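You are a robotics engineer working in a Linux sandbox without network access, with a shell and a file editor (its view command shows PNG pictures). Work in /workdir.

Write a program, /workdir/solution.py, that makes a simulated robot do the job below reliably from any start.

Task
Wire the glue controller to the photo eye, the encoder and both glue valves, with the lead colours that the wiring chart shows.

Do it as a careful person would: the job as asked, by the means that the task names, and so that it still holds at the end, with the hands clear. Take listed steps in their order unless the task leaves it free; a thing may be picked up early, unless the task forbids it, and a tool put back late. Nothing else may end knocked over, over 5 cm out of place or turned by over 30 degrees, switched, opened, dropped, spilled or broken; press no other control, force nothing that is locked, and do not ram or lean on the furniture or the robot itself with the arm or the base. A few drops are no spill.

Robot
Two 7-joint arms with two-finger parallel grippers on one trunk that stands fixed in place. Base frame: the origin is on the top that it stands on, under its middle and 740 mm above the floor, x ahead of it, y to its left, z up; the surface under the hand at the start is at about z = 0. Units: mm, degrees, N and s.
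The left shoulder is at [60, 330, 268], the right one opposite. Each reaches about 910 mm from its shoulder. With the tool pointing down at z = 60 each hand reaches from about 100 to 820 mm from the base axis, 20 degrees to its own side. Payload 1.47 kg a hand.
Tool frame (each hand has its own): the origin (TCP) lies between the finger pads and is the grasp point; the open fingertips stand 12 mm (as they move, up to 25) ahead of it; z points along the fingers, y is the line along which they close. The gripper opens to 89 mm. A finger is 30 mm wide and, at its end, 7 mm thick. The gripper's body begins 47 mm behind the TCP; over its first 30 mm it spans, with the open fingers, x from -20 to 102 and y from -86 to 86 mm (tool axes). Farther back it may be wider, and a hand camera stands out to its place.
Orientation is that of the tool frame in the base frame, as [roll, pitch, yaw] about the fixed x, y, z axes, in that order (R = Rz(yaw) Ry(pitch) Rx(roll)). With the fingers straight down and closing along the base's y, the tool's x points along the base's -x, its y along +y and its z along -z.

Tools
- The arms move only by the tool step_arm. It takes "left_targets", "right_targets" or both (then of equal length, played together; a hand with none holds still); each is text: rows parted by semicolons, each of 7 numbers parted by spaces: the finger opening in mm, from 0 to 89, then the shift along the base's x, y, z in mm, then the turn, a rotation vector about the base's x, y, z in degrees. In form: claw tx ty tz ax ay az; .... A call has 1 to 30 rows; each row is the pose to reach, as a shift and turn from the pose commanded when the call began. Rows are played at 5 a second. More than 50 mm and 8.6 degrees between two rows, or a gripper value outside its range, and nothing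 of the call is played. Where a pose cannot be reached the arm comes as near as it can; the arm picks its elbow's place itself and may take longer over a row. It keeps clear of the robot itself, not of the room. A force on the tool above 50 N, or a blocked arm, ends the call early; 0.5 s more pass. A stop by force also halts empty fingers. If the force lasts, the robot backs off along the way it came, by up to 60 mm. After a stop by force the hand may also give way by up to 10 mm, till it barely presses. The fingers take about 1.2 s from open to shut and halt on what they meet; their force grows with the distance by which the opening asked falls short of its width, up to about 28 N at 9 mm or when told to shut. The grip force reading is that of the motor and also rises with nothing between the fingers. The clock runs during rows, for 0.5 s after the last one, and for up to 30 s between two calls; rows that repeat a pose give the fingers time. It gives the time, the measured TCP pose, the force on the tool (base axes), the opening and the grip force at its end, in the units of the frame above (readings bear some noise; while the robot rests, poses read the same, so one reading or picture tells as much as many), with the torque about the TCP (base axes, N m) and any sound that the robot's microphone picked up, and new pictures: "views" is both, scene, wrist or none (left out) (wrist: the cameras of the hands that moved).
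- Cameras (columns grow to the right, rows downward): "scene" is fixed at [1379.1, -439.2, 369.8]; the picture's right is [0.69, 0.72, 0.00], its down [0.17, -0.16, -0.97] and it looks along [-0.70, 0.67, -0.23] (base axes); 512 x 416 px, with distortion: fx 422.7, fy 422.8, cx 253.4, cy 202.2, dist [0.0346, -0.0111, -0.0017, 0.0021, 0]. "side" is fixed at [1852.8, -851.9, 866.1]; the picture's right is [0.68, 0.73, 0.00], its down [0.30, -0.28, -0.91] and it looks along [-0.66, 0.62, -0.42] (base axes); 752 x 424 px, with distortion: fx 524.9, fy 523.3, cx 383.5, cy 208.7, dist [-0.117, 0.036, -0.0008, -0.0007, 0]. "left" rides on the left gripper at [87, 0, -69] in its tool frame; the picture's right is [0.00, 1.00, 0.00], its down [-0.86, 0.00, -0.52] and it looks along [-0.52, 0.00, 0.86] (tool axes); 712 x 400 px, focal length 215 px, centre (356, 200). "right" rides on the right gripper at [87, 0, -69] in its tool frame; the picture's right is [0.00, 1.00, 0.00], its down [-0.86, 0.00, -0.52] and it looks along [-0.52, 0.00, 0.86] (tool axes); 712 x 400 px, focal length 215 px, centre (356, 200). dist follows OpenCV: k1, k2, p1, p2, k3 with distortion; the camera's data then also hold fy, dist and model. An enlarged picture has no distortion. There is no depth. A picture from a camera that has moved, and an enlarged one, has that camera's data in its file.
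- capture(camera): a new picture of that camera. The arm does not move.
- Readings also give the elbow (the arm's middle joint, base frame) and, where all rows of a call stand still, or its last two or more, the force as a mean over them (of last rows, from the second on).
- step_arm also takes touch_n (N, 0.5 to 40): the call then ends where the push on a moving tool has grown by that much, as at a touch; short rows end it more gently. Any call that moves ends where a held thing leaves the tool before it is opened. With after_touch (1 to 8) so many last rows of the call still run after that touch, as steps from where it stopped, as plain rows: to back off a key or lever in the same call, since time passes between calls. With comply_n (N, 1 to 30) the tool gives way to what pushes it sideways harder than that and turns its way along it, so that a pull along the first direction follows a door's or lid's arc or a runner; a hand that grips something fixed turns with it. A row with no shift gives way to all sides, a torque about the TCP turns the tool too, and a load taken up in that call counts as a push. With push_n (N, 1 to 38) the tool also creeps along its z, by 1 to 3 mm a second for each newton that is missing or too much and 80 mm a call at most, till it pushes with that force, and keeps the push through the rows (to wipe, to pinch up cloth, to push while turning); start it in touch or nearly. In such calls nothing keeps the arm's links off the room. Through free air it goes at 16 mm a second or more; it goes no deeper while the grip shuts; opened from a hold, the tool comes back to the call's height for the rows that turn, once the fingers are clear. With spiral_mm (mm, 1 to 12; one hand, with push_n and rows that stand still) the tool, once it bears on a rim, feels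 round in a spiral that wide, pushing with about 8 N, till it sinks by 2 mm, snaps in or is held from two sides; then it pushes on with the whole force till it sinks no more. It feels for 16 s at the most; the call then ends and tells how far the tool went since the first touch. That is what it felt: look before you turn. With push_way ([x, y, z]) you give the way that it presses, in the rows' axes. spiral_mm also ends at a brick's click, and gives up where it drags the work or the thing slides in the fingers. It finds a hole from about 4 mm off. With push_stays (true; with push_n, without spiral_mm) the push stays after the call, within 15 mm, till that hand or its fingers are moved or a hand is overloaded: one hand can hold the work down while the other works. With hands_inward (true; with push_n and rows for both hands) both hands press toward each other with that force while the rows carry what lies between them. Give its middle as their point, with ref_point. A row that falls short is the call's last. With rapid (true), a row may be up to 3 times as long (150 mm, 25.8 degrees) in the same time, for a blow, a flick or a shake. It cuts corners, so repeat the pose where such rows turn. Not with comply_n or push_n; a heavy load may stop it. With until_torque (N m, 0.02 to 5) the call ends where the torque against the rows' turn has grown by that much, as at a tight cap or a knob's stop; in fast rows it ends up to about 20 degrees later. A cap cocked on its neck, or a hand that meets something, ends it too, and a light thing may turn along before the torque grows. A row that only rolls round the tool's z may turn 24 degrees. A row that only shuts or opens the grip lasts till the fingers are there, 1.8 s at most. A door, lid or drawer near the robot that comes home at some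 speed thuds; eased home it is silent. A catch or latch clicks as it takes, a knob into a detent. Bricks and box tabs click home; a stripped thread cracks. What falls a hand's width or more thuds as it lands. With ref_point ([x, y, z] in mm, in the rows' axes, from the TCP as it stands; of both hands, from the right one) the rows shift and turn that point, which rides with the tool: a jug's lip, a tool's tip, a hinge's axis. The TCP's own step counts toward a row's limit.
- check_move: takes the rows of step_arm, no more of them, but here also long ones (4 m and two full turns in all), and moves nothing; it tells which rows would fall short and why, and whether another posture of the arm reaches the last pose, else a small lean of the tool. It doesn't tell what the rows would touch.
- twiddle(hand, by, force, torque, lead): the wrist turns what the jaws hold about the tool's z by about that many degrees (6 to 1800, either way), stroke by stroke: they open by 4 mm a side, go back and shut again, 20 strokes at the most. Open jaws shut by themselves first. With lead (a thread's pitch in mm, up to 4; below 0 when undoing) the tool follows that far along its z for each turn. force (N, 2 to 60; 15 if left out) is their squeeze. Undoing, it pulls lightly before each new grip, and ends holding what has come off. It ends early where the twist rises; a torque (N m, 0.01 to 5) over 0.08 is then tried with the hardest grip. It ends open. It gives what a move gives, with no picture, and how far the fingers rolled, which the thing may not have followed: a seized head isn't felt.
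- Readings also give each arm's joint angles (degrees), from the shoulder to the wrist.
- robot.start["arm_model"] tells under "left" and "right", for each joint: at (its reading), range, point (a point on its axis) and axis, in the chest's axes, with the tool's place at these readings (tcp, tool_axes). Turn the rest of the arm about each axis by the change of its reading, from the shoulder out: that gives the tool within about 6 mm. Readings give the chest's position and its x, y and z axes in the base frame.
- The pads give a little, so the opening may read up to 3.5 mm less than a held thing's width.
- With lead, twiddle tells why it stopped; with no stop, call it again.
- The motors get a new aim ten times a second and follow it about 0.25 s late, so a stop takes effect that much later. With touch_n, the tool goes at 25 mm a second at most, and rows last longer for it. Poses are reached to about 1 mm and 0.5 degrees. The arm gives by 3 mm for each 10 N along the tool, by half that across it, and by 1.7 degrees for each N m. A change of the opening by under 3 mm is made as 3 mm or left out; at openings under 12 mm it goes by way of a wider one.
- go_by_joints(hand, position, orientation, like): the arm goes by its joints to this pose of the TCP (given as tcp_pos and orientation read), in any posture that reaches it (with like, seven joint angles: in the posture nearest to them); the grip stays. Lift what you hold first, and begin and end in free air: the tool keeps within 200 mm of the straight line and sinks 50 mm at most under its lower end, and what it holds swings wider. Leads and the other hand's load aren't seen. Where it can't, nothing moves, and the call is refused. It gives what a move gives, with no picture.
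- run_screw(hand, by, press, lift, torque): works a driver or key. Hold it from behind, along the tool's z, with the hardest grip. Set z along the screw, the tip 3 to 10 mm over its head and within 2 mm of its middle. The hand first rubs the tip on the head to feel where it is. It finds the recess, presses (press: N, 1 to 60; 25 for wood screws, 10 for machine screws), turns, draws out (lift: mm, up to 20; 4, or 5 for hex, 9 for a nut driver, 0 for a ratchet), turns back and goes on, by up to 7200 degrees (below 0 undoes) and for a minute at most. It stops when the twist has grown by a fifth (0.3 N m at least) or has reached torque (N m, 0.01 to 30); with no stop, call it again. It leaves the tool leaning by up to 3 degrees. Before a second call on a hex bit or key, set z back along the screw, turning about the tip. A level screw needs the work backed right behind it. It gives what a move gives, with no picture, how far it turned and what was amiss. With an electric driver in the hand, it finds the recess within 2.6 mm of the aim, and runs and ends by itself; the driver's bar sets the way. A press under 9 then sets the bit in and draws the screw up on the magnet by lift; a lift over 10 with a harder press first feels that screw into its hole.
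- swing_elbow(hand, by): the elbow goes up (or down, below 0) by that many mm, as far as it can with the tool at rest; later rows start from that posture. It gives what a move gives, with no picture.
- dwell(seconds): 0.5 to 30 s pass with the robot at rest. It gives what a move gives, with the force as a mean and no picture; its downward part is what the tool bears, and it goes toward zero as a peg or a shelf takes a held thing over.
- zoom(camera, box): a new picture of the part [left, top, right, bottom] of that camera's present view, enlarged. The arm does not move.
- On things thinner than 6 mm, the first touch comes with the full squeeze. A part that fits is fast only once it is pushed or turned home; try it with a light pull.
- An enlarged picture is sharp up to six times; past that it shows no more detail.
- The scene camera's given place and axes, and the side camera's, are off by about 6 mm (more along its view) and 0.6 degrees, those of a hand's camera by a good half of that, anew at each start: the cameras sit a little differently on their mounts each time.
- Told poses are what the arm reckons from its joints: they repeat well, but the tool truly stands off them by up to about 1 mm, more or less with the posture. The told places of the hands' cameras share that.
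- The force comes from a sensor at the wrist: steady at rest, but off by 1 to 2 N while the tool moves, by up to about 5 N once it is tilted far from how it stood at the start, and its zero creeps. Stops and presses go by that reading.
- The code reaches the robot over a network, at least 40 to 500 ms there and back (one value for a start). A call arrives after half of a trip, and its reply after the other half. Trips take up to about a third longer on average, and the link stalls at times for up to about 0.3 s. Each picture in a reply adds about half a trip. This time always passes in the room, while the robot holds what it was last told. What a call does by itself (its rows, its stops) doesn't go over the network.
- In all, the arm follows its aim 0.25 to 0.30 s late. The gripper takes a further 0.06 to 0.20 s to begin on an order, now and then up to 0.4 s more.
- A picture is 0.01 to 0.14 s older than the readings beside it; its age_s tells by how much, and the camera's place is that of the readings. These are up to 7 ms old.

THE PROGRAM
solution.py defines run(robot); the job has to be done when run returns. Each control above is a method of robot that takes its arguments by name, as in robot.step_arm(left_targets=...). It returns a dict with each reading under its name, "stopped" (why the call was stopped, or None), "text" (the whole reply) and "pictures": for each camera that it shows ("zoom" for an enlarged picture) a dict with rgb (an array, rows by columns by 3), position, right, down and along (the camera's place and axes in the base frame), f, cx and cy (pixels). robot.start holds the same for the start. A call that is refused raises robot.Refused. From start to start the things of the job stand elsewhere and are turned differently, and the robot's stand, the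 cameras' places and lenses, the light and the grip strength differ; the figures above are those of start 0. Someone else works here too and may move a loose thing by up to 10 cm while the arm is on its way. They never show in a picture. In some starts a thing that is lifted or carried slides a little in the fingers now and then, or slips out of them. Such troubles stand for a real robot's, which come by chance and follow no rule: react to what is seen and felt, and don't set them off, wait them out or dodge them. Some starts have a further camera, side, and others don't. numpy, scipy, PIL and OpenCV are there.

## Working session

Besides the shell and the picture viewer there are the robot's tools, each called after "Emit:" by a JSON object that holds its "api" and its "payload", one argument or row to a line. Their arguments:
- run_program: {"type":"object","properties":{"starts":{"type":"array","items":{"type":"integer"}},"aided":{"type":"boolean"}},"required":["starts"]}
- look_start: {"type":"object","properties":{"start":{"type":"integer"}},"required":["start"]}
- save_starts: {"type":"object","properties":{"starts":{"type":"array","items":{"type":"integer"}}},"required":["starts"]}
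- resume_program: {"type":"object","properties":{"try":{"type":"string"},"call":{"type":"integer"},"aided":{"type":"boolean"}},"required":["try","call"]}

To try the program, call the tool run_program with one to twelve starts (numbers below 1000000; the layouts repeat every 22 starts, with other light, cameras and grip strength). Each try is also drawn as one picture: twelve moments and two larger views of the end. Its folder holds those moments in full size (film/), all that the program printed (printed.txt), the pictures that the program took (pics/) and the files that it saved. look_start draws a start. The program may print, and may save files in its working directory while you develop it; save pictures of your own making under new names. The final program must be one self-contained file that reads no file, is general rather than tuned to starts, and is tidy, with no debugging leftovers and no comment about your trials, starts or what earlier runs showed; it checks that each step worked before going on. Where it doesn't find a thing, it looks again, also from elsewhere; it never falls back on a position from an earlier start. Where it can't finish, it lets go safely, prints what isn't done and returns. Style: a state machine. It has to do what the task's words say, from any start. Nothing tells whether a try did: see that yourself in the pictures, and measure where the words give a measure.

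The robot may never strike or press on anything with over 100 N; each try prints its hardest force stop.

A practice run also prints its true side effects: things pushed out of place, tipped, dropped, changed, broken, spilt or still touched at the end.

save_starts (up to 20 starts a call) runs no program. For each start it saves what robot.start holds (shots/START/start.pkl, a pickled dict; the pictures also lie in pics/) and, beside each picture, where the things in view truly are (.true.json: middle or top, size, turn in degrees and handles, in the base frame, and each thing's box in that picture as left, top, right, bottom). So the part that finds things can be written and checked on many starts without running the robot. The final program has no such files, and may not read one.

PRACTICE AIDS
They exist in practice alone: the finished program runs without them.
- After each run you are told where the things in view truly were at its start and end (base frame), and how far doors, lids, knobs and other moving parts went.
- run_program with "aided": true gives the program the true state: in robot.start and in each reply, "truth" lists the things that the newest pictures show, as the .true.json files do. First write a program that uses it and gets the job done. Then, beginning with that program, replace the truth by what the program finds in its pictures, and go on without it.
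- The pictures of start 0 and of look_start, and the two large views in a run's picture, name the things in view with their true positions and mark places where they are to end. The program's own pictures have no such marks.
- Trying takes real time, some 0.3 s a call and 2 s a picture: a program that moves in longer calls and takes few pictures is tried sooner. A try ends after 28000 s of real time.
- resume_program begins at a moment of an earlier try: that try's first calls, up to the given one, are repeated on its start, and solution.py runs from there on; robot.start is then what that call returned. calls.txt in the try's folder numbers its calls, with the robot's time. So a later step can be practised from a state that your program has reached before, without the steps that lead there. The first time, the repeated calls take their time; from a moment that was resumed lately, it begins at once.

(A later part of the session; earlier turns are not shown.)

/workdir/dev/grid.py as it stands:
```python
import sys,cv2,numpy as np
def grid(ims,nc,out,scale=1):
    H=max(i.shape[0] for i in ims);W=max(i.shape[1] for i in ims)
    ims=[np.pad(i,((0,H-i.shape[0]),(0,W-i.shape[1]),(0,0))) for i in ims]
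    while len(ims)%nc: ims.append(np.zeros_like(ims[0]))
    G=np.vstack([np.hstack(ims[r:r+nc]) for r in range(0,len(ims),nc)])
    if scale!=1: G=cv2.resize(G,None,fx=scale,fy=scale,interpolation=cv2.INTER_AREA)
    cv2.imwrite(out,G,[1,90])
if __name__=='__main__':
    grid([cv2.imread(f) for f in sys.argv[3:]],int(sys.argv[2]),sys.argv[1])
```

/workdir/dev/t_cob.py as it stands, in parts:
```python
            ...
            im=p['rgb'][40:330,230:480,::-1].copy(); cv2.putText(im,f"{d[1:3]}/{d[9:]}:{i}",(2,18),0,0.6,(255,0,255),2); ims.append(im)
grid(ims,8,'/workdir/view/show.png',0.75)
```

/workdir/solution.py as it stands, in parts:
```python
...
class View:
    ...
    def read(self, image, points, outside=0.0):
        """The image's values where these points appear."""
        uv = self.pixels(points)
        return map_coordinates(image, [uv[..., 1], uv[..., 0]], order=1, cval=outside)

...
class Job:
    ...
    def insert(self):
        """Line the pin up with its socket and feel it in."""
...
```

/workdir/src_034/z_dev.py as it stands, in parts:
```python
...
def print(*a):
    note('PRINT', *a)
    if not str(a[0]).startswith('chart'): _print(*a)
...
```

```bash
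cd /workdir; cmp solution.py runs/035_start100/solution.py && echo same; ls runs/035_start100/pics/*.png | wc -l; ls runs/035_start100/pics | grep png | sed -n 24,62p | tr '\n' ' '; cat runs/035_start100/printed.txt | cut -c1-100; head -3 runs/035_start100/calls.txt; python3 - <<'E'
import glob,cv2,sys
sys.path.insert(0,'dev')
from grid import grid
fs=sorted(glob.glob('runs/035_start100/pics/*zoom*.png'))
ims=[]
for f in fs[14:34]:
    im=cv2.resize(cv2.imread(f),(400,225)); cv2.putText(im,f.split('/')[-1][:3],(4,20),0,0.7,(255,0,255),2); ims.append(im)
grid(ims,4,'view/show.png',1)
ims=[]
for s in (92,93,94,95,96,97,98,99,100,101,103):
    f=sorted(glob.glob(f'runs/035_start{s}/film/*.png'))[-1]; im=cv2.imread(f); h,w=im.shape[:2]
    im=cv2.resize(im[int(h*.12):int(h*.95),int(w*.15):],(400,320)); cv2.putText(im,str(s),(4,24),0,0.8,(255,0,255),2); ims.append(im)
grid(ims,4,'view/ends.png',1)
E
```

```text
same
78
072_zoom.png 082_left.png 083_right.png 086_zoom.png 096_zoom.png 105_left.png 106_right.png 109_zoom.png 126_left.png 127_right.png 130_zoom.png 149_left.png 151_right.png 153_zoom.png 165_left.png 166_right.png 169_zoom.png 171_zoom.png 173_zoom.png 187_left.png 188_right.png 191_zoom.png 200_zoom.png 209_left.png 210_right.png 212_zoom.png 221_zoom.png 230_left.png 231_right.png 234_zoom.png 244_zoom.png 252_left.png 253_right.png 255_zoom.png 265_zoom.png 267_zoom.png 276_zoom.png 286_zoom.png 288_left.png chart: GLUE 1 - red - VALVE A
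chart: TRIGGER - yellow - PHOTO EYE
chart: GLUE 2 - blue - VALVE B
chart: SPEED - green - ENCODER
Setback: a move was stopped: stopped in row 3 (left hand): the force on the tool changed by as much 
Setback: a move was stopped: stopped in row 2 (left hand): the force on the tool changed by as much 
Setback: the fingers do not hold the lead as they should (5.3 mm)
All four leads are plugged in.
1 1.5 s step_arm
2 5.8 s go_by_joints
3 9.2 s go_by_joints
```

View /workdir/view/show.png

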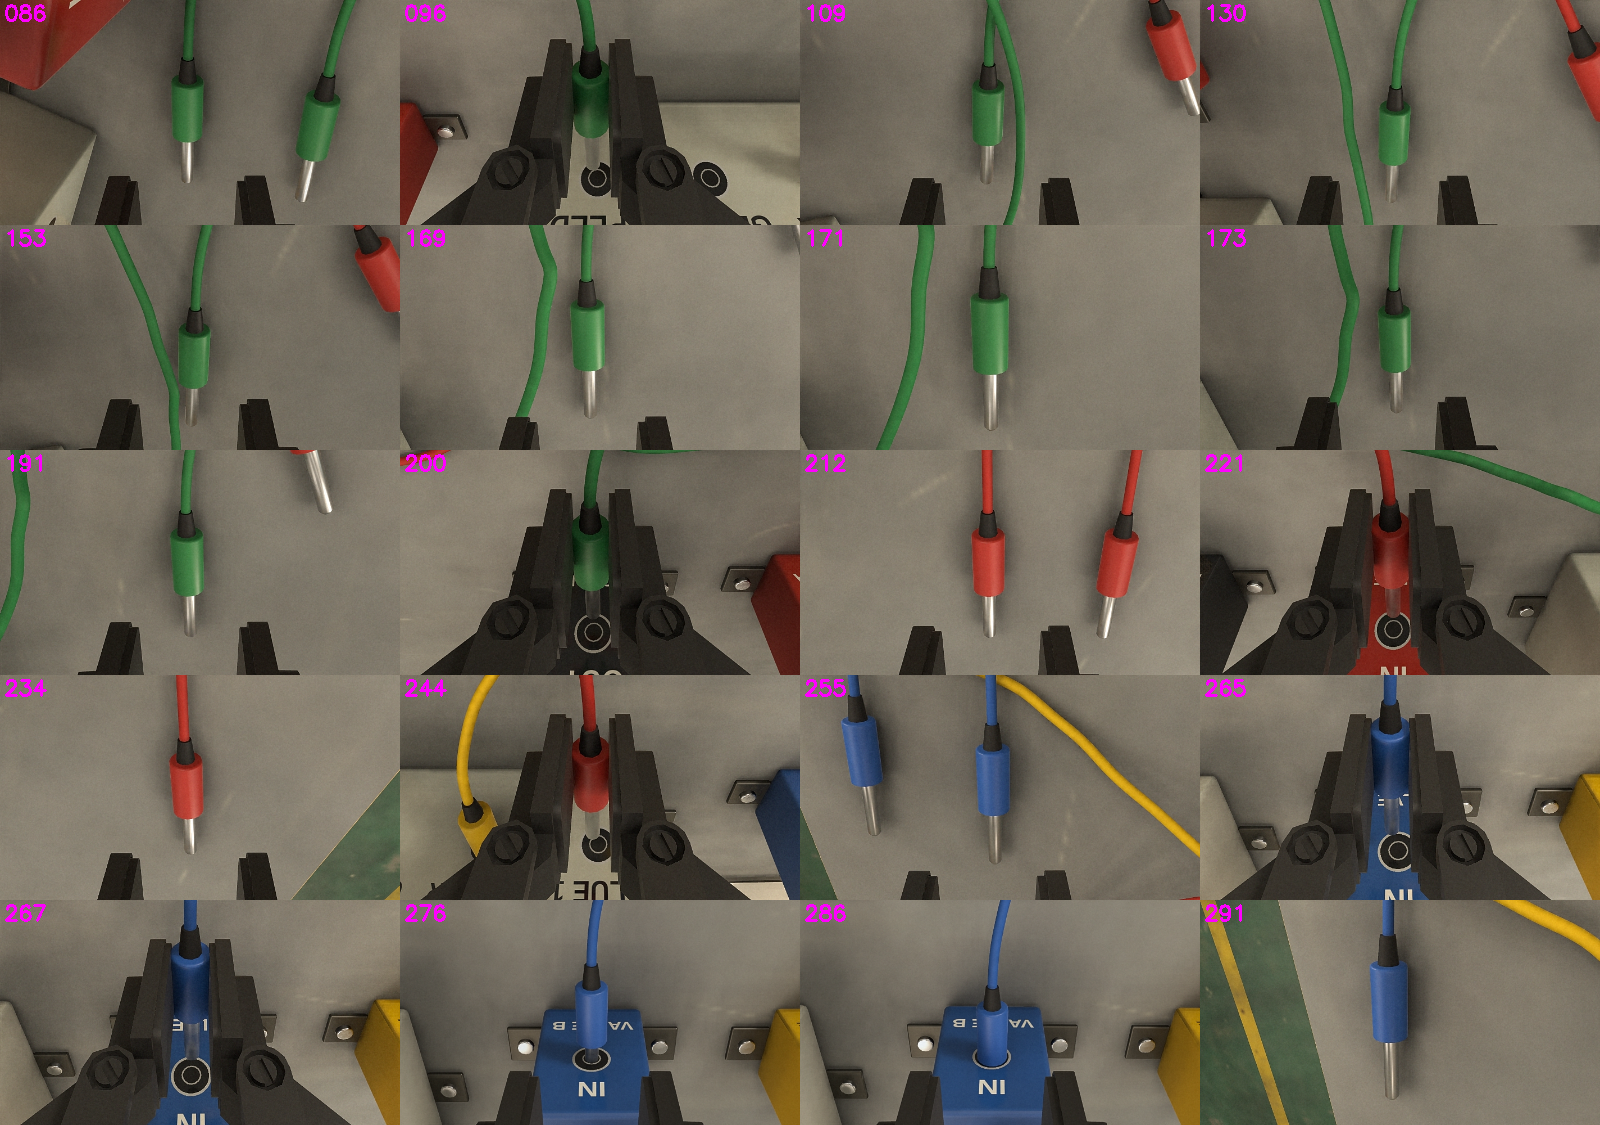

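View /workdir/view/ends.png

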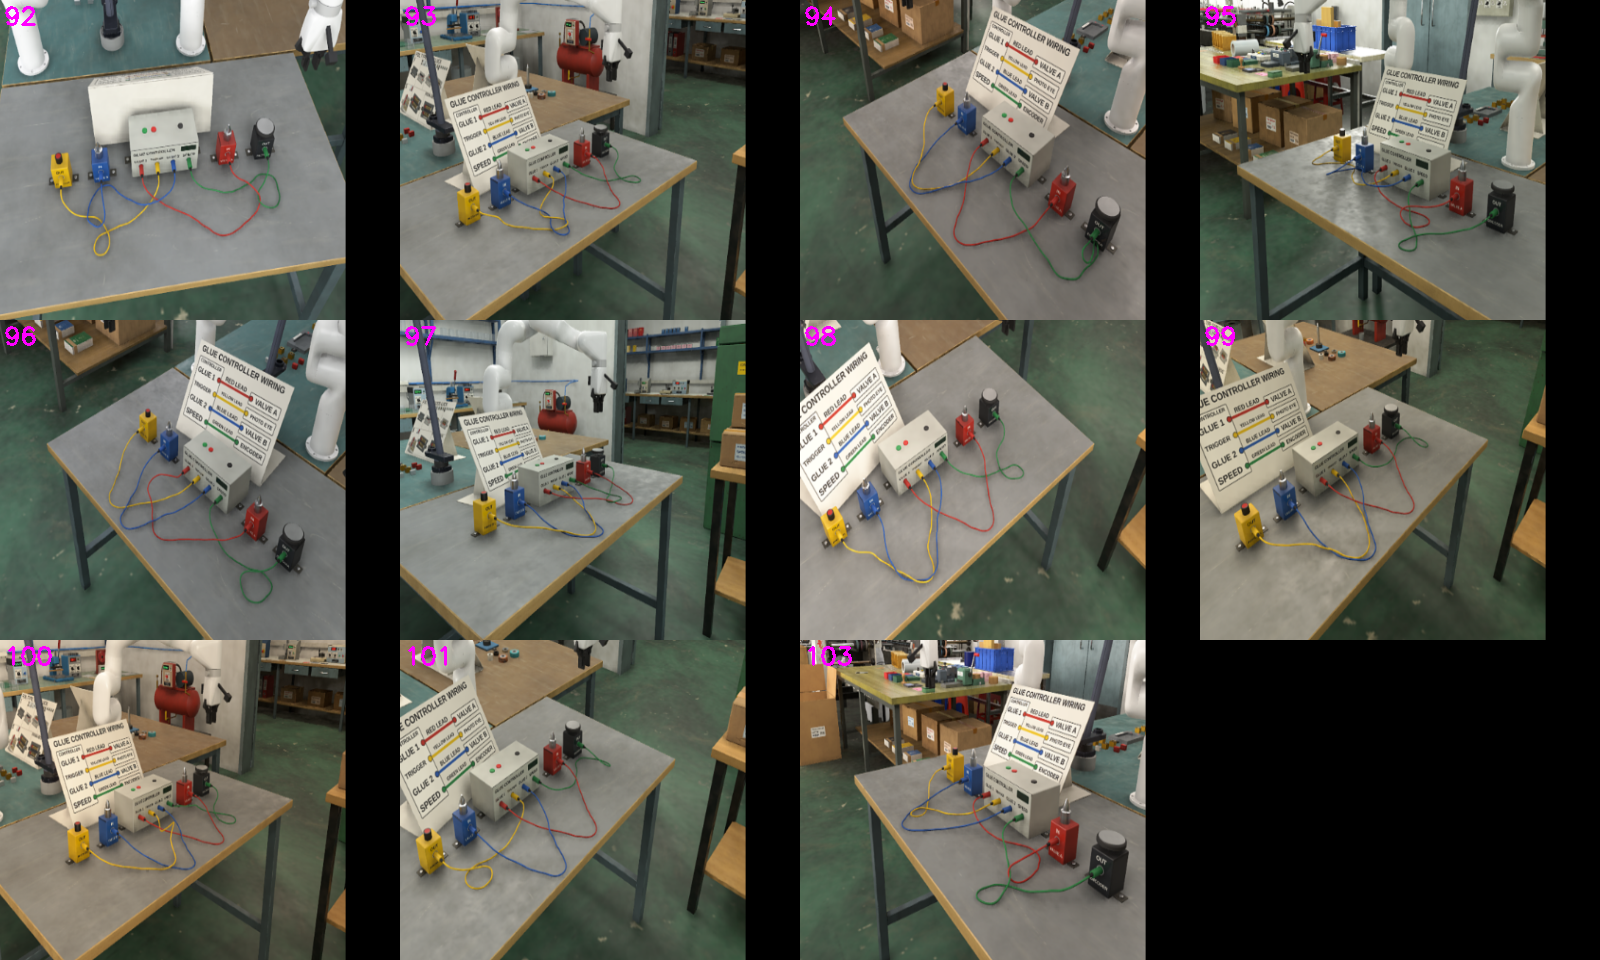

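Emit:
{"api": "run_program", "payload": {
  "starts": [104,105,106,107,108,109,110,111,112,113,124]
}}

```text
start 104: the program ran to its end; ended at 492 s after 248 calls; force stops 0; side effects: none; picture: runs/036_start104/film.png
truly, at the start (base frame, mm): yellow lead middle [597.0, -56.0, 28.0]; yellow plug middle [614.0, 116.0, 7.0], turned -36.0 degrees; yellow plug middle [668.0, 99.0, 7.0], turned -19.0 degrees; green lead middle [647.0, 498.0, 3.0]; green plug middle [649.0, 312.0, 7.0], turned -34.0 degrees; green plug middle [704.0, 321.0, 7.0], turned -165.0 degrees; red lead middle [750.0, 454.0, 3.0]; red plug middle [771.0, 270.0, 7.0], turned -162.0 degrees; red plug middle [825.0, 284.0, 7.0], turned -160.0 degrees; blue lead middle [740.0, -67.0, 3.0]; blue plug middle [775.0, 115.0, 7.0], turned -22.0 degrees; blue plug middle [828.0, 97.0, 7.0], turned -71.0 degrees; wiring chart middle [305.0, 78.0, 133.0], turned 95.0 degrees
truly, at the end (base frame, mm): yellow lead middle [682.0, -47.0, 22.0]; yellow plug middle [569.0, 123.0, 45.0], turned -90.0 degrees; yellow plug middle [569.0, -195.0, 45.0], turned -89.0 degrees; green lead middle [636.0, 424.0, 16.0]; green plug middle [569.0, 231.0, 45.0], turned 100.0 degrees; green plug middle [569.0, 495.0, 45.0], turned 92.0 degrees; red lead middle [734.0, 221.0, 15.0]; red plug middle [569.0, 365.0, 45.0], turned 92.0 degrees; red plug middle [569.0, 69.0, 45.0], turned 91.0 degrees; blue lead middle [638.0, -4.0, 22.0]; blue plug middle [569.0, 177.0, 45.0], turned 89.0 degrees; blue plug middle [569.0, -65.0, 45.0], turned 90.0 degrees
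chart: GLUE 1 - red - VALVE A
chart: TRIGGER - yellow - PHOTO EYE
chart: GLUE 2 - blue - VALVE B
chart: SPEED - green - ENCODER
All four leads are plugged in.

start 105: the program ran to its end; ended at 441 s after 261 calls; force stops 0; side effects: none; picture: runs/036_start105/film.png
truly, at the start (base frame, mm): yellow lead middle [729.0, -185.0, 3.0]; yellow plug middle [637.0, -23.0, 7.0], turned -127.0 degrees; yellow plug middle [690.0, -3.0, 7.0], turned 19.0 degrees; green lead middle [629.0, 362.0, 3.0]; green plug middle [648.0, 176.0, 7.0], turned 3.0 degrees; green plug middle [702.0, 191.0, 7.0], turned -158.0 degrees; red lead middle [727.0, 384.0, 3.0]; red plug middle [786.0, 207.0, 7.0], turned -151.0 degrees; red plug middle [835.0, 233.0, 7.0], turned -149.0 degrees; blue lead middle [834.0, -173.0, 3.0]; blue plug middle [771.0, 2.0, 7.0], turned 9.0 degrees; blue plug middle [826.0, 13.0, 7.0], turned -67.0 degrees; wiring chart middle [313.0, 1.0, 133.0], turned 89.0 degrees
truly, at the end (base frame, mm): yellow lead middle [730.0, -24.0, 16.0]; yellow plug middle [569.0, -195.0, 45.0], turned 84.0 degrees; yellow plug middle [570.0, 123.0, 45.0], turned -90.0 degrees; green lead middle [646.0, 424.0, 16.0]; green plug middle [569.0, 231.0, 45.0], turned -92.0 degrees; green plug middle [569.0, 495.0, 45.0], turned -92.0 degrees; red lead middle [647.0, 275.0, 26.0]; red plug middle [569.0, 69.0, 45.0], turned -92.0 degrees; red plug middle [569.0, 365.0, 45.0], turned 90.0 degrees; blue lead middle [735.0, 20.0, 17.0]; blue plug middle [569.0, -65.0, 45.0], turned 88.0 degrees; blue plug middle [569.0, 177.0, 45.0], turned -90.0 degrees
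chart: GLUE 1 - red - VALVE A
chart: TRIGGER - yellow - PHOTO EYE
chart: GLUE 2 - blue - VALVE B
chart: SPEED - green - ENCODER
All four leads are plugged in.

start 106: the program ran to its end; ended at 445 s after 242 calls; force stops 0; side effects: none; picture: runs/036_start106/film.png
truly, at the start (base frame, mm): yellow lead middle [676.0, -139.0, 3.0]; yellow plug middle [637.0, 43.0, 7.0], turned -150.0 degrees; yellow plug middle [694.0, 47.0, 7.0], turned 1.0 degrees; green lead middle [609.0, 334.0, 2.0]; green plug middle [613.0, 146.0, 7.0], turned 19.0 degrees; green plug middle [663.0, 171.0, 7.0], turned -150.0 degrees; red lead middle [669.0, 462.0, 3.0]; red plug middle [750.0, 294.0, 7.0], turned -143.0 degrees; red plug middle [796.0, 326.0, 7.0], turned -141.0 degrees; blue lead middle [765.0, -58.0, 3.0]; blue plug middle [778.0, 128.0, 7.0], turned -16.0 degrees; blue plug middle [832.0, 114.0, 7.0], turned -140.0 degrees; wiring chart middle [295.0, 129.0, 133.0], turned 93.0 degrees
truly, at the end (base frame, mm): yellow lead middle [626.0, -93.0, 16.0]; yellow plug middle [569.0, 123.0, 45.0], turned 88.0 degrees; yellow plug middle [569.0, -195.0, 45.0], turned 90.0 degrees; green lead middle [635.0, 409.0, 18.0]; green plug middle [569.0, 495.0, 45.0], turned 90.0 degrees; green plug middle [569.0, 231.0, 45.0], turned 93.0 degrees; red lead middle [633.0, 278.0, 25.0]; red plug middle [569.0, 69.0, 45.0], turned -108.0 degrees; red plug middle [569.0, 365.0, 45.0], turned 90.0 degrees; blue lead middle [667.0, -4.0, 19.0]; blue plug middle [569.0, 177.0, 45.0], turned 87.0 degrees; blue plug middle [569.0, -65.0, 45.0], turned 90.0 degrees
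chart: GLUE 1 - red - VALVE A
chart: TRIGGER - yellow - PHOTO EYE
chart: GLUE 2 - blue - VALVE B
chart: SPEED - green - ENCODER
All four leads are plugged in.

start 107: the program ran to its end; ended at 496 s after 250 calls; force stops 0; side effects: none; picture: runs/036_start107/film.png
truly, at the start (base frame, mm): yellow lead middle [671.0, -214.0, 3.0]; yellow plug middle [639.0, -30.0, 7.0], turned -147.0 degrees; yellow plug middle [695.0, -29.0, 7.0], turned 23.0 degrees; green lead middle [647.0, 348.0, 3.0]; green plug middle [599.0, 164.0, 7.0], turned -48.0 degrees; green plug middle [655.0, 173.0, 7.0], turned -168.0 degrees; red lead middle [828.0, 447.0, 3.0]; red plug middle [738.0, 284.0, 7.0], turned 163.0 degrees; red plug middle [791.0, 265.0, 7.0], turned 161.0 degrees; blue lead middle [728.0, -80.0, 3.0]; blue plug middle [754.0, 105.0, 7.0], turned 163.0 degrees; blue plug middle [808.0, 88.0, 7.0], turned 166.0 degrees; wiring chart middle [312.0, 87.0, 133.0], turned 98.0 degrees
truly, at the end (base frame, mm): yellow lead middle [731.0, -36.0, 15.0]; yellow plug middle [569.0, -195.0, 45.0], turned 88.0 degrees; yellow plug middle [569.0, 123.0, 45.0], turned 89.0 degrees; green lead middle [738.0, 376.0, 14.0]; green plug middle [569.0, 495.0, 45.0], turned -92.0 degrees; green plug middle [569.0, 231.0, 45.0], turned 92.0 degrees; red lead middle [734.0, 220.0, 16.0]; red plug middle [569.0, 365.0, 45.0], turned 92.0 degrees; red plug middle [569.0, 69.0, 45.0], turned 93.0 degrees; blue lead middle [714.0, 40.0, 19.0]; blue plug middle [569.0, 177.0, 45.0], turned 88.0 degrees; blue plug middle [569.0, -65.0, 45.0], turned 89.0 degrees
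chart: GLUE 1 - red - VALVE A
chart: TRIGGER - yellow - PHOTO EYE
chart: GLUE 2 - blue - VALVE B
chart: SPEED - green - ENCODER
All four leads are plugged in.

start 108: the program ran to its end; ended at 469 s after 231 calls; force stops 0; side effects: none; picture: runs/036_start108/film.png
truly, at the start (base frame, mm): yellow lead middle [578.0, -192.0, 30.0]; yellow plug middle [614.0, -18.0, 7.0], turned -43.0 degrees; yellow plug middle [660.0, -50.0, 7.0], turned -37.0 degrees; green lead middle [699.0, 301.0, 3.0]; green plug middle [673.0, 117.0, 7.0], turned -43.0 degrees; green plug middle [729.0, 117.0, 7.0], turned -174.0 degrees; red lead middle [743.0, 527.0, 3.0]; red plug middle [764.0, 342.0, 7.0], turned -162.0 degrees; red plug middle [818.0, 357.0, 7.0], turned -160.0 degrees; blue lead middle [747.0, -191.0, 3.0]; blue plug middle [783.0, -8.0, 7.0], turned -22.0 degrees; blue plug middle [835.0, -27.0, 7.0], turned -72.0 degrees; wiring chart middle [302.0, -20.0, 133.0], turned 84.0 degrees
truly, at the end (base frame, mm): yellow lead middle [671.0, -67.0, 30.0]; yellow plug middle [569.0, -195.0, 45.0], turned -88.0 degrees; yellow plug middle [569.0, 123.0, 45.0], turned 90.0 degrees; green lead middle [711.0, 366.0, 17.0]; green plug middle [569.0, 231.0, 45.0], turned -91.0 degrees; green plug middle [569.0, 495.0, 45.0], turned -91.0 degrees; red lead middle [735.0, 220.0, 16.0]; red plug middle [569.0, 365.0, 45.0], turned -92.0 degrees; red plug middle [569.0, 69.0, 45.0], turned 92.0 degrees; blue lead middle [741.0, 52.0, 16.0]; blue plug middle [569.0, -65.0, 45.0], turned 89.0 degrees; blue plug middle [569.0, 177.0, 45.0], turned -90.0 degrees
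chart: GLUE 1 - red - VALVE A
chart: TRIGGER - yellow - PHOTO EYE
chart: GLUE 2 - blue - VALVE B
chart: SPEED - green - ENCODER
All four leads are plugged in.

start 109: the program ran to its end; ended at 507 s after 268 calls; force stops 0; side effects: none; picture: runs/036_start109/film.png
truly, at the start (base frame, mm): yellow lead middle [623.0, -128.0, 3.0]; yellow plug middle [602.0, 57.0, 7.0], turned -150.0 degrees; yellow plug middle [658.0, 55.0, 7.0], turned -4.0 degrees; green lead middle [647.0, 483.0, 3.0]; green plug middle [629.0, 294.0, 7.0], turned -56.0 degrees; green plug middle [681.0, 315.0, 7.0], turned -154.0 degrees; red lead middle [777.0, 360.0, 3.0]; red plug middle [717.0, 184.0, 7.0], turned 172.0 degrees; red plug middle [772.0, 174.0, 7.0], turned 175.0 degrees; blue lead middle [709.0, -196.0, 3.0]; blue plug middle [757.0, -16.0, 7.0], turned -26.0 degrees; blue plug middle [808.0, -39.0, 7.0], turned -77.0 degrees; wiring chart middle [300.0, 30.0, 133.0], turned 97.0 degrees
truly, at the end (base frame, mm): yellow lead middle [723.0, -12.0, 24.0]; yellow plug middle [569.0, 123.0, 45.0], turned 90.0 degrees; yellow plug middle [569.0, -195.0, 45.0], turned -89.0 degrees; green lead middle [672.0, 399.0, 24.0]; green plug middle [569.0, 231.0, 45.0], turned 93.0 degrees; green plug middle [569.0, 495.0, 45.0], turned 93.0 degrees; red lead middle [735.0, 220.0, 17.0]; red plug middle [569.0, 365.0, 45.0], turned -94.0 degrees; red plug middle [569.0, 69.0, 45.0], turned 99.0 degrees; blue lead middle [737.0, 31.0, 17.0]; blue plug middle [569.0, -65.0, 45.0], turned 88.0 degrees; blue plug middle [569.0, 177.0, 45.0], turned -90.0 degrees
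chart: GLUE 1 - red - VALVE A
chart: TRIGGER - yellow - PHOTO EYE
chart: GLUE 2 - blue - VALVE B
chart: SPEED - green - ENCODER
Setback: a move was stopped: stopped in row 8 (left hand): the force on the tool changed by as much as was asked; the commanded pose now lies on the row's line, as far along as the tool got
All four leads are plugged in.

start 110: the program ran to its end; ended at 400 s after 227 calls; force stops 0; side effects: none; picture: runs/036_start110/film.png
truly, at the start (base frame, mm): yellow lead middle [675.0, -183.0, 3.0]; yellow plug middle [637.0, 0.0, 7.0], turned -145.0 degrees; yellow plug middle [694.0, 3.0, 7.0], turned 1.0 degrees; green lead middle [677.0, 362.0, 3.0]; green plug middle [672.0, 175.0, 7.0], turned -36.0 degrees; green plug middle [728.0, 182.0, 7.0], turned -168.0 degrees; red lead middle [777.0, 458.0, 3.0]; red plug middle [750.0, 273.0, 7.0], turned -177.0 degrees; red plug middle [806.0, 274.0, 7.0], turned -175.0 degrees; blue lead middle [802.0, -94.0, 3.0]; blue plug middle [757.0, 86.0, 7.0], turned 3.0 degrees; blue plug middle [813.0, 92.0, 7.0], turned -47.0 degrees; wiring chart middle [322.0, 21.0, 133.0], turned 101.0 degrees
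truly, at the end (base frame, mm): yellow lead middle [731.0, -38.0, 16.0]; yellow plug middle [569.0, -195.0, 45.0], turned -88.0 degrees; yellow plug middle [569.0, 123.0, 45.0], turned -90.0 degrees; green lead middle [674.0, 405.0, 17.0]; green plug middle [569.0, 231.0, 45.0], turned 97.0 degrees; green plug middle [569.0, 495.0, 45.0], turned 91.0 degrees; red lead middle [733.0, 222.0, 15.0]; red plug middle [569.0, 365.0, 45.0], turned 91.0 degrees; red plug middle [569.0, 69.0, 45.0], turned 93.0 degrees; blue lead middle [710.0, 34.0, 18.0]; blue plug middle [569.0, 177.0, 45.0], turned 88.0 degrees; blue plug middle [569.0, -65.0, 45.0], turned 89.0 degrees
chart: GLUE 1 - red - VALVE A
chart: TRIGGER - yellow - PHOTO EYE
chart: GLUE 2 - blue - VALVE B
chart: SPEED - green - ENCODER
All four leads are plugged in.

start 111: the program ran to its end; ended at 577 s after 291 calls; force stops 0; side effects: none; picture: runs/036_start111/film.png
truly, at the start (base frame, mm): yellow lead middle [738.0, -140.0, 3.0]; yellow plug middle [667.0, 32.0, 7.0], turned -134.0 degrees; yellow plug middle [722.0, 45.0, 7.0], turned 12.0 degrees; green lead middle [749.0, 439.0, 3.0]; green plug middle [630.0, 295.0, 7.0], turned -34.0 degrees; green plug middle [678.0, 266.0, 7.0], turned 158.0 degrees; red lead middle [609.0, 295.0, 31.0]; red plug middle [648.0, 118.0, 7.0], turned -149.0 degrees; red plug middle [696.0, 146.0, 7.0], turned -149.0 degrees; blue lead middle [824.0, -15.0, 3.0]; blue plug middle [751.0, 156.0, 7.0], turned 12.0 degrees; blue plug middle [805.0, 170.0, 7.0], turned -37.0 degrees; wiring chart middle [288.0, 101.0, 133.0], turned 90.0 degrees
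truly, at the end (base frame, mm): yellow lead middle [726.0, -22.0, 17.0]; yellow plug middle [569.0, -195.0, 45.0], turned -88.0 degrees; yellow plug middle [569.0, 123.0, 45.0], turned -89.0 degrees; green lead middle [627.0, 437.0, 24.0]; green plug middle [569.0, 231.0, 45.0], turned -92.0 degrees; green plug middle [569.0, 495.0, 45.0], turned 90.0 degrees; red lead middle [706.0, 223.0, 22.0]; red plug middle [570.0, 69.0, 45.0], turned 90.0 degrees; red plug middle [569.0, 365.0, 45.0], turned 89.0 degrees; blue lead middle [708.0, 24.0, 17.0]; blue plug middle [569.0, 177.0, 45.0], turned 89.0 degrees; blue plug middle [569.0, -65.0, 45.0], turned 86.0 degrees
chart: GLUE 1 - red - VALVE A
chart: TRIGGER - yellow - PHOTO EYE
chart: GLUE 2 - blue - VALVE B
chart: SPEED - green - ENCODER
Setback: a cord has caught on the pin
All four leads are plugged in.

start 112: the program ran to its end; ended at 479 s after 255 calls; force stops 0; side effects: none; picture: runs/036_start112/film.png
truly, at the start (base frame, mm): yellow lead middle [603.0, -55.0, 3.0]; yellow plug middle [617.0, 132.0, 7.0], turned -158.0 degrees; yellow plug middle [661.0, 98.0, 7.0], turned -40.0 degrees; green lead middle [731.0, 458.0, 3.0]; green plug middle [629.0, 302.0, 7.0], turned 152.0 degrees; green plug middle [680.0, 281.0, 7.0], turned 165.0 degrees; red lead middle [806.0, 476.0, 3.0]; red plug middle [763.0, 299.0, 7.0], turned 167.0 degrees; red plug middle [813.0, 287.0, 7.0], turned -179.0 degrees; blue lead middle [799.0, -89.0, 3.0]; blue plug middle [741.0, 88.0, 7.0], turned 8.0 degrees; blue plug middle [795.0, 97.0, 7.0], turned -42.0 degrees; wiring chart middle [318.0, 52.0, 133.0], turned 102.0 degrees
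truly, at the end (base frame, mm): yellow lead middle [731.0, -48.0, 15.0]; yellow plug middle [569.0, -195.0, 45.0], turned 90.0 degrees; yellow plug middle [569.0, 123.0, 45.0], turned 89.0 degrees; green lead middle [739.0, 359.0, 16.0]; green plug middle [569.0, 495.0, 45.0], turned 92.0 degrees; green plug middle [569.0, 231.0, 45.0], turned 95.0 degrees; red lead middle [735.0, 223.0, 16.0]; red plug middle [569.0, 365.0, 45.0], turned -92.0 degrees; red plug middle [569.0, 69.0, 45.0], turned 91.0 degrees; blue lead middle [741.0, 49.0, 18.0]; blue plug middle [569.0, -65.0, 45.0], turned 89.0 degrees; blue plug middle [569.0, 177.0, 45.0], turned 91.0 degrees
chart: GLUE 1 - red - VALVE A
chart: TRIGGER - yellow - PHOTO EYE
chart: GLUE 2 - blue - VALVE B
chart: SPEED - green - ENCODER
All four leads are plugged in.

start 113: the program ran to its end; ended at 476 s after 251 calls; force stops 0; side effects: none; picture: runs/036_start113/film.png
truly, at the start (base frame, mm): yellow lead middle [753.0, 0.0, 4.0]; yellow plug middle [636.0, 142.0, 7.0], turned -151.0 degrees; yellow plug middle [682.0, 174.0, 7.0], turned 29.0 degrees; green lead middle [597.0, 467.0, 43.0]; green plug middle [604.0, 305.0, 7.0], turned 11.0 degrees; green plug middle [659.0, 320.0, 7.0], turned -165.0 degrees; red lead middle [688.0, 564.0, 3.0]; red plug middle [755.0, 390.0, 7.0], turned -148.0 degrees; red plug middle [803.0, 418.0, 7.0], turned -145.0 degrees; blue lead middle [775.0, 23.0, 4.0]; blue plug middle [789.0, 203.0, 7.0], turned -7.0 degrees; blue plug middle [843.0, 201.0, 7.0], turned -18.0 degrees; wiring chart middle [312.0, -5.0, 133.0], turned 91.0 degrees
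truly, at the end (base frame, mm): yellow lead middle [694.0, 7.0, 16.0]; yellow plug middle [569.0, 173.0, 45.0], turned -88.0 degrees; yellow plug middle [569.0, -145.0, 45.0], turned 90.0 degrees; green lead middle [723.0, 449.0, 21.0]; green plug middle [569.0, 545.0, 45.0], turned -90.0 degrees; green plug middle [569.0, 281.0, 45.0], turned -90.0 degrees; red lead middle [735.0, 268.0, 16.0]; red plug middle [569.0, 415.0, 45.0], turned 91.0 degrees; red plug middle [569.0, 119.0, 45.0], turned 91.0 degrees; blue lead middle [690.0, 62.0, 19.0]; blue plug middle [569.0, 227.0, 45.0], turned 88.0 degrees; blue plug middle [569.0, -15.0, 45.0], turned 86.0 degrees
chart: GLUE 1 - red - VALVE A
chart: TRIGGER - yellow - PHOTO EYE
chart: GLUE 2 - blue - VALVE B
chart: SPEED - green - ENCODER
All four leads are plugged in.

start 124: the program ran to its end; ended at 449 s after 241 calls; force stops 0; side effects: none; picture: runs/036_start124/film.png
truly, at the start (base frame, mm): yellow lead middle [671.0, -170.0, 3.0]; yellow plug middle [619.0, 13.0, 7.0], turned -172.0 degrees; yellow plug middle [675.0, 12.0, 7.0], turned -174.0 degrees; green lead middle [671.0, 473.0, 3.0]; green plug middle [658.0, 286.0, 7.0], turned 11.0 degrees; green plug middle [717.0, 294.0, 7.0], turned -171.0 degrees; red lead middle [705.0, 366.0, 4.0]; red plug middle [752.0, 187.0, 7.0], turned -157.0 degrees; red plug middle [804.0, 207.0, 7.0], turned 24.0 degrees; blue lead middle [712.0, -207.0, 5.0]; blue plug middle [745.0, -27.0, 7.0], turned 168.0 degrees; blue plug middle [802.0, -42.0, 7.0], turned 159.0 degrees; wiring chart middle [313.0, -5.0, 133.0], turned 99.0 degrees
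truly, at the end (base frame, mm): yellow lead middle [727.0, -15.0, 18.0]; yellow plug middle [569.0, -195.0, 45.0], turned -89.0 degrees; yellow plug middle [569.0, 123.0, 45.0], turned -76.0 degrees; green lead middle [638.0, 418.0, 15.0]; green plug middle [569.0, 231.0, 45.0], turned -92.0 degrees; green plug middle [569.0, 495.0, 45.0], turned 91.0 degrees; red lead middle [650.0, 293.0, 25.0]; red plug middle [569.0, 69.0, 45.0], turned -90.0 degrees; red plug middle [569.0, 365.0, 45.0], turned 90.0 degrees; blue lead middle [738.0, 37.0, 18.0]; blue plug middle [569.0, -65.0, 45.0], turned 88.0 degrees; blue plug middle [569.0, 177.0, 45.0], turned -90.0 degrees
chart: GLUE 1 - red - VALVE A
chart: TRIGGER - yellow - PHOTO EYE
chart: GLUE 2 - blue - VALVE B
chart: SPEED - green - ENCODER
All four leads are plugged in.
```

```bash
cd /workdir; md5sum solution.py; for d in runs/035_start* runs/036_start*; do [ -f $d/solution.py ] && (cmp -s solution.py $d/solution.py || echo "differs: $d"); done; grep -H "Setback\|Not done" runs/035_start*/printed.txt runs/036_start*/printed.txt | cut -c1-130; grep -l "All four" runs/035_start*/printed.txt runs/036_start*/printed.txt | wc -l
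```

```text
ff20b6727674fc48476027918604d99f  solution.py
runs/035_start100/printed.txt:Setback: a move was stopped: stopped in row 3 (left hand): the force on the tool changed by as much 
runs/035_start100/printed.txt:Setback: a move was stopped: stopped in row 2 (left hand): the force on the tool changed by as much 
runs/035_start100/printed.txt:Setback: the fingers do not hold the lead as they should (5.3 mm)
runs/035_start94/printed.txt:Setback: a cord has caught on the pin
runs/035_start98/printed.txt:Setback: the fingers came down on something
runs/036_start109/printed.txt:Setback: a move was stopped: stopped in row 8 (left hand): the force on the tool changed by as much 
runs/036_start111/printed.txt:Setback: a cord has caught on the pin
22
```

```bash
cd /workdir && md5sum solution.py && wc -l solution.py && python3 -c "import ast;ast.parse(open('solution.py').read());print('parses')" && grep -nE "open\(|pickle|truth|imwrite|\.save\(|np\.load" solution.py; echo "grep rc=$?"
```

```text
ff20b6727674fc48476027918604d99f  solution.py
1469 solution.py
parses
1375:    def count_open(self, socket):
1394:            self.count_open(name)
1401:            self.count_open(name)
1416:            self.count_open(name)
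1456:            self.count_open(self.doubtful)
grep rc=0
```

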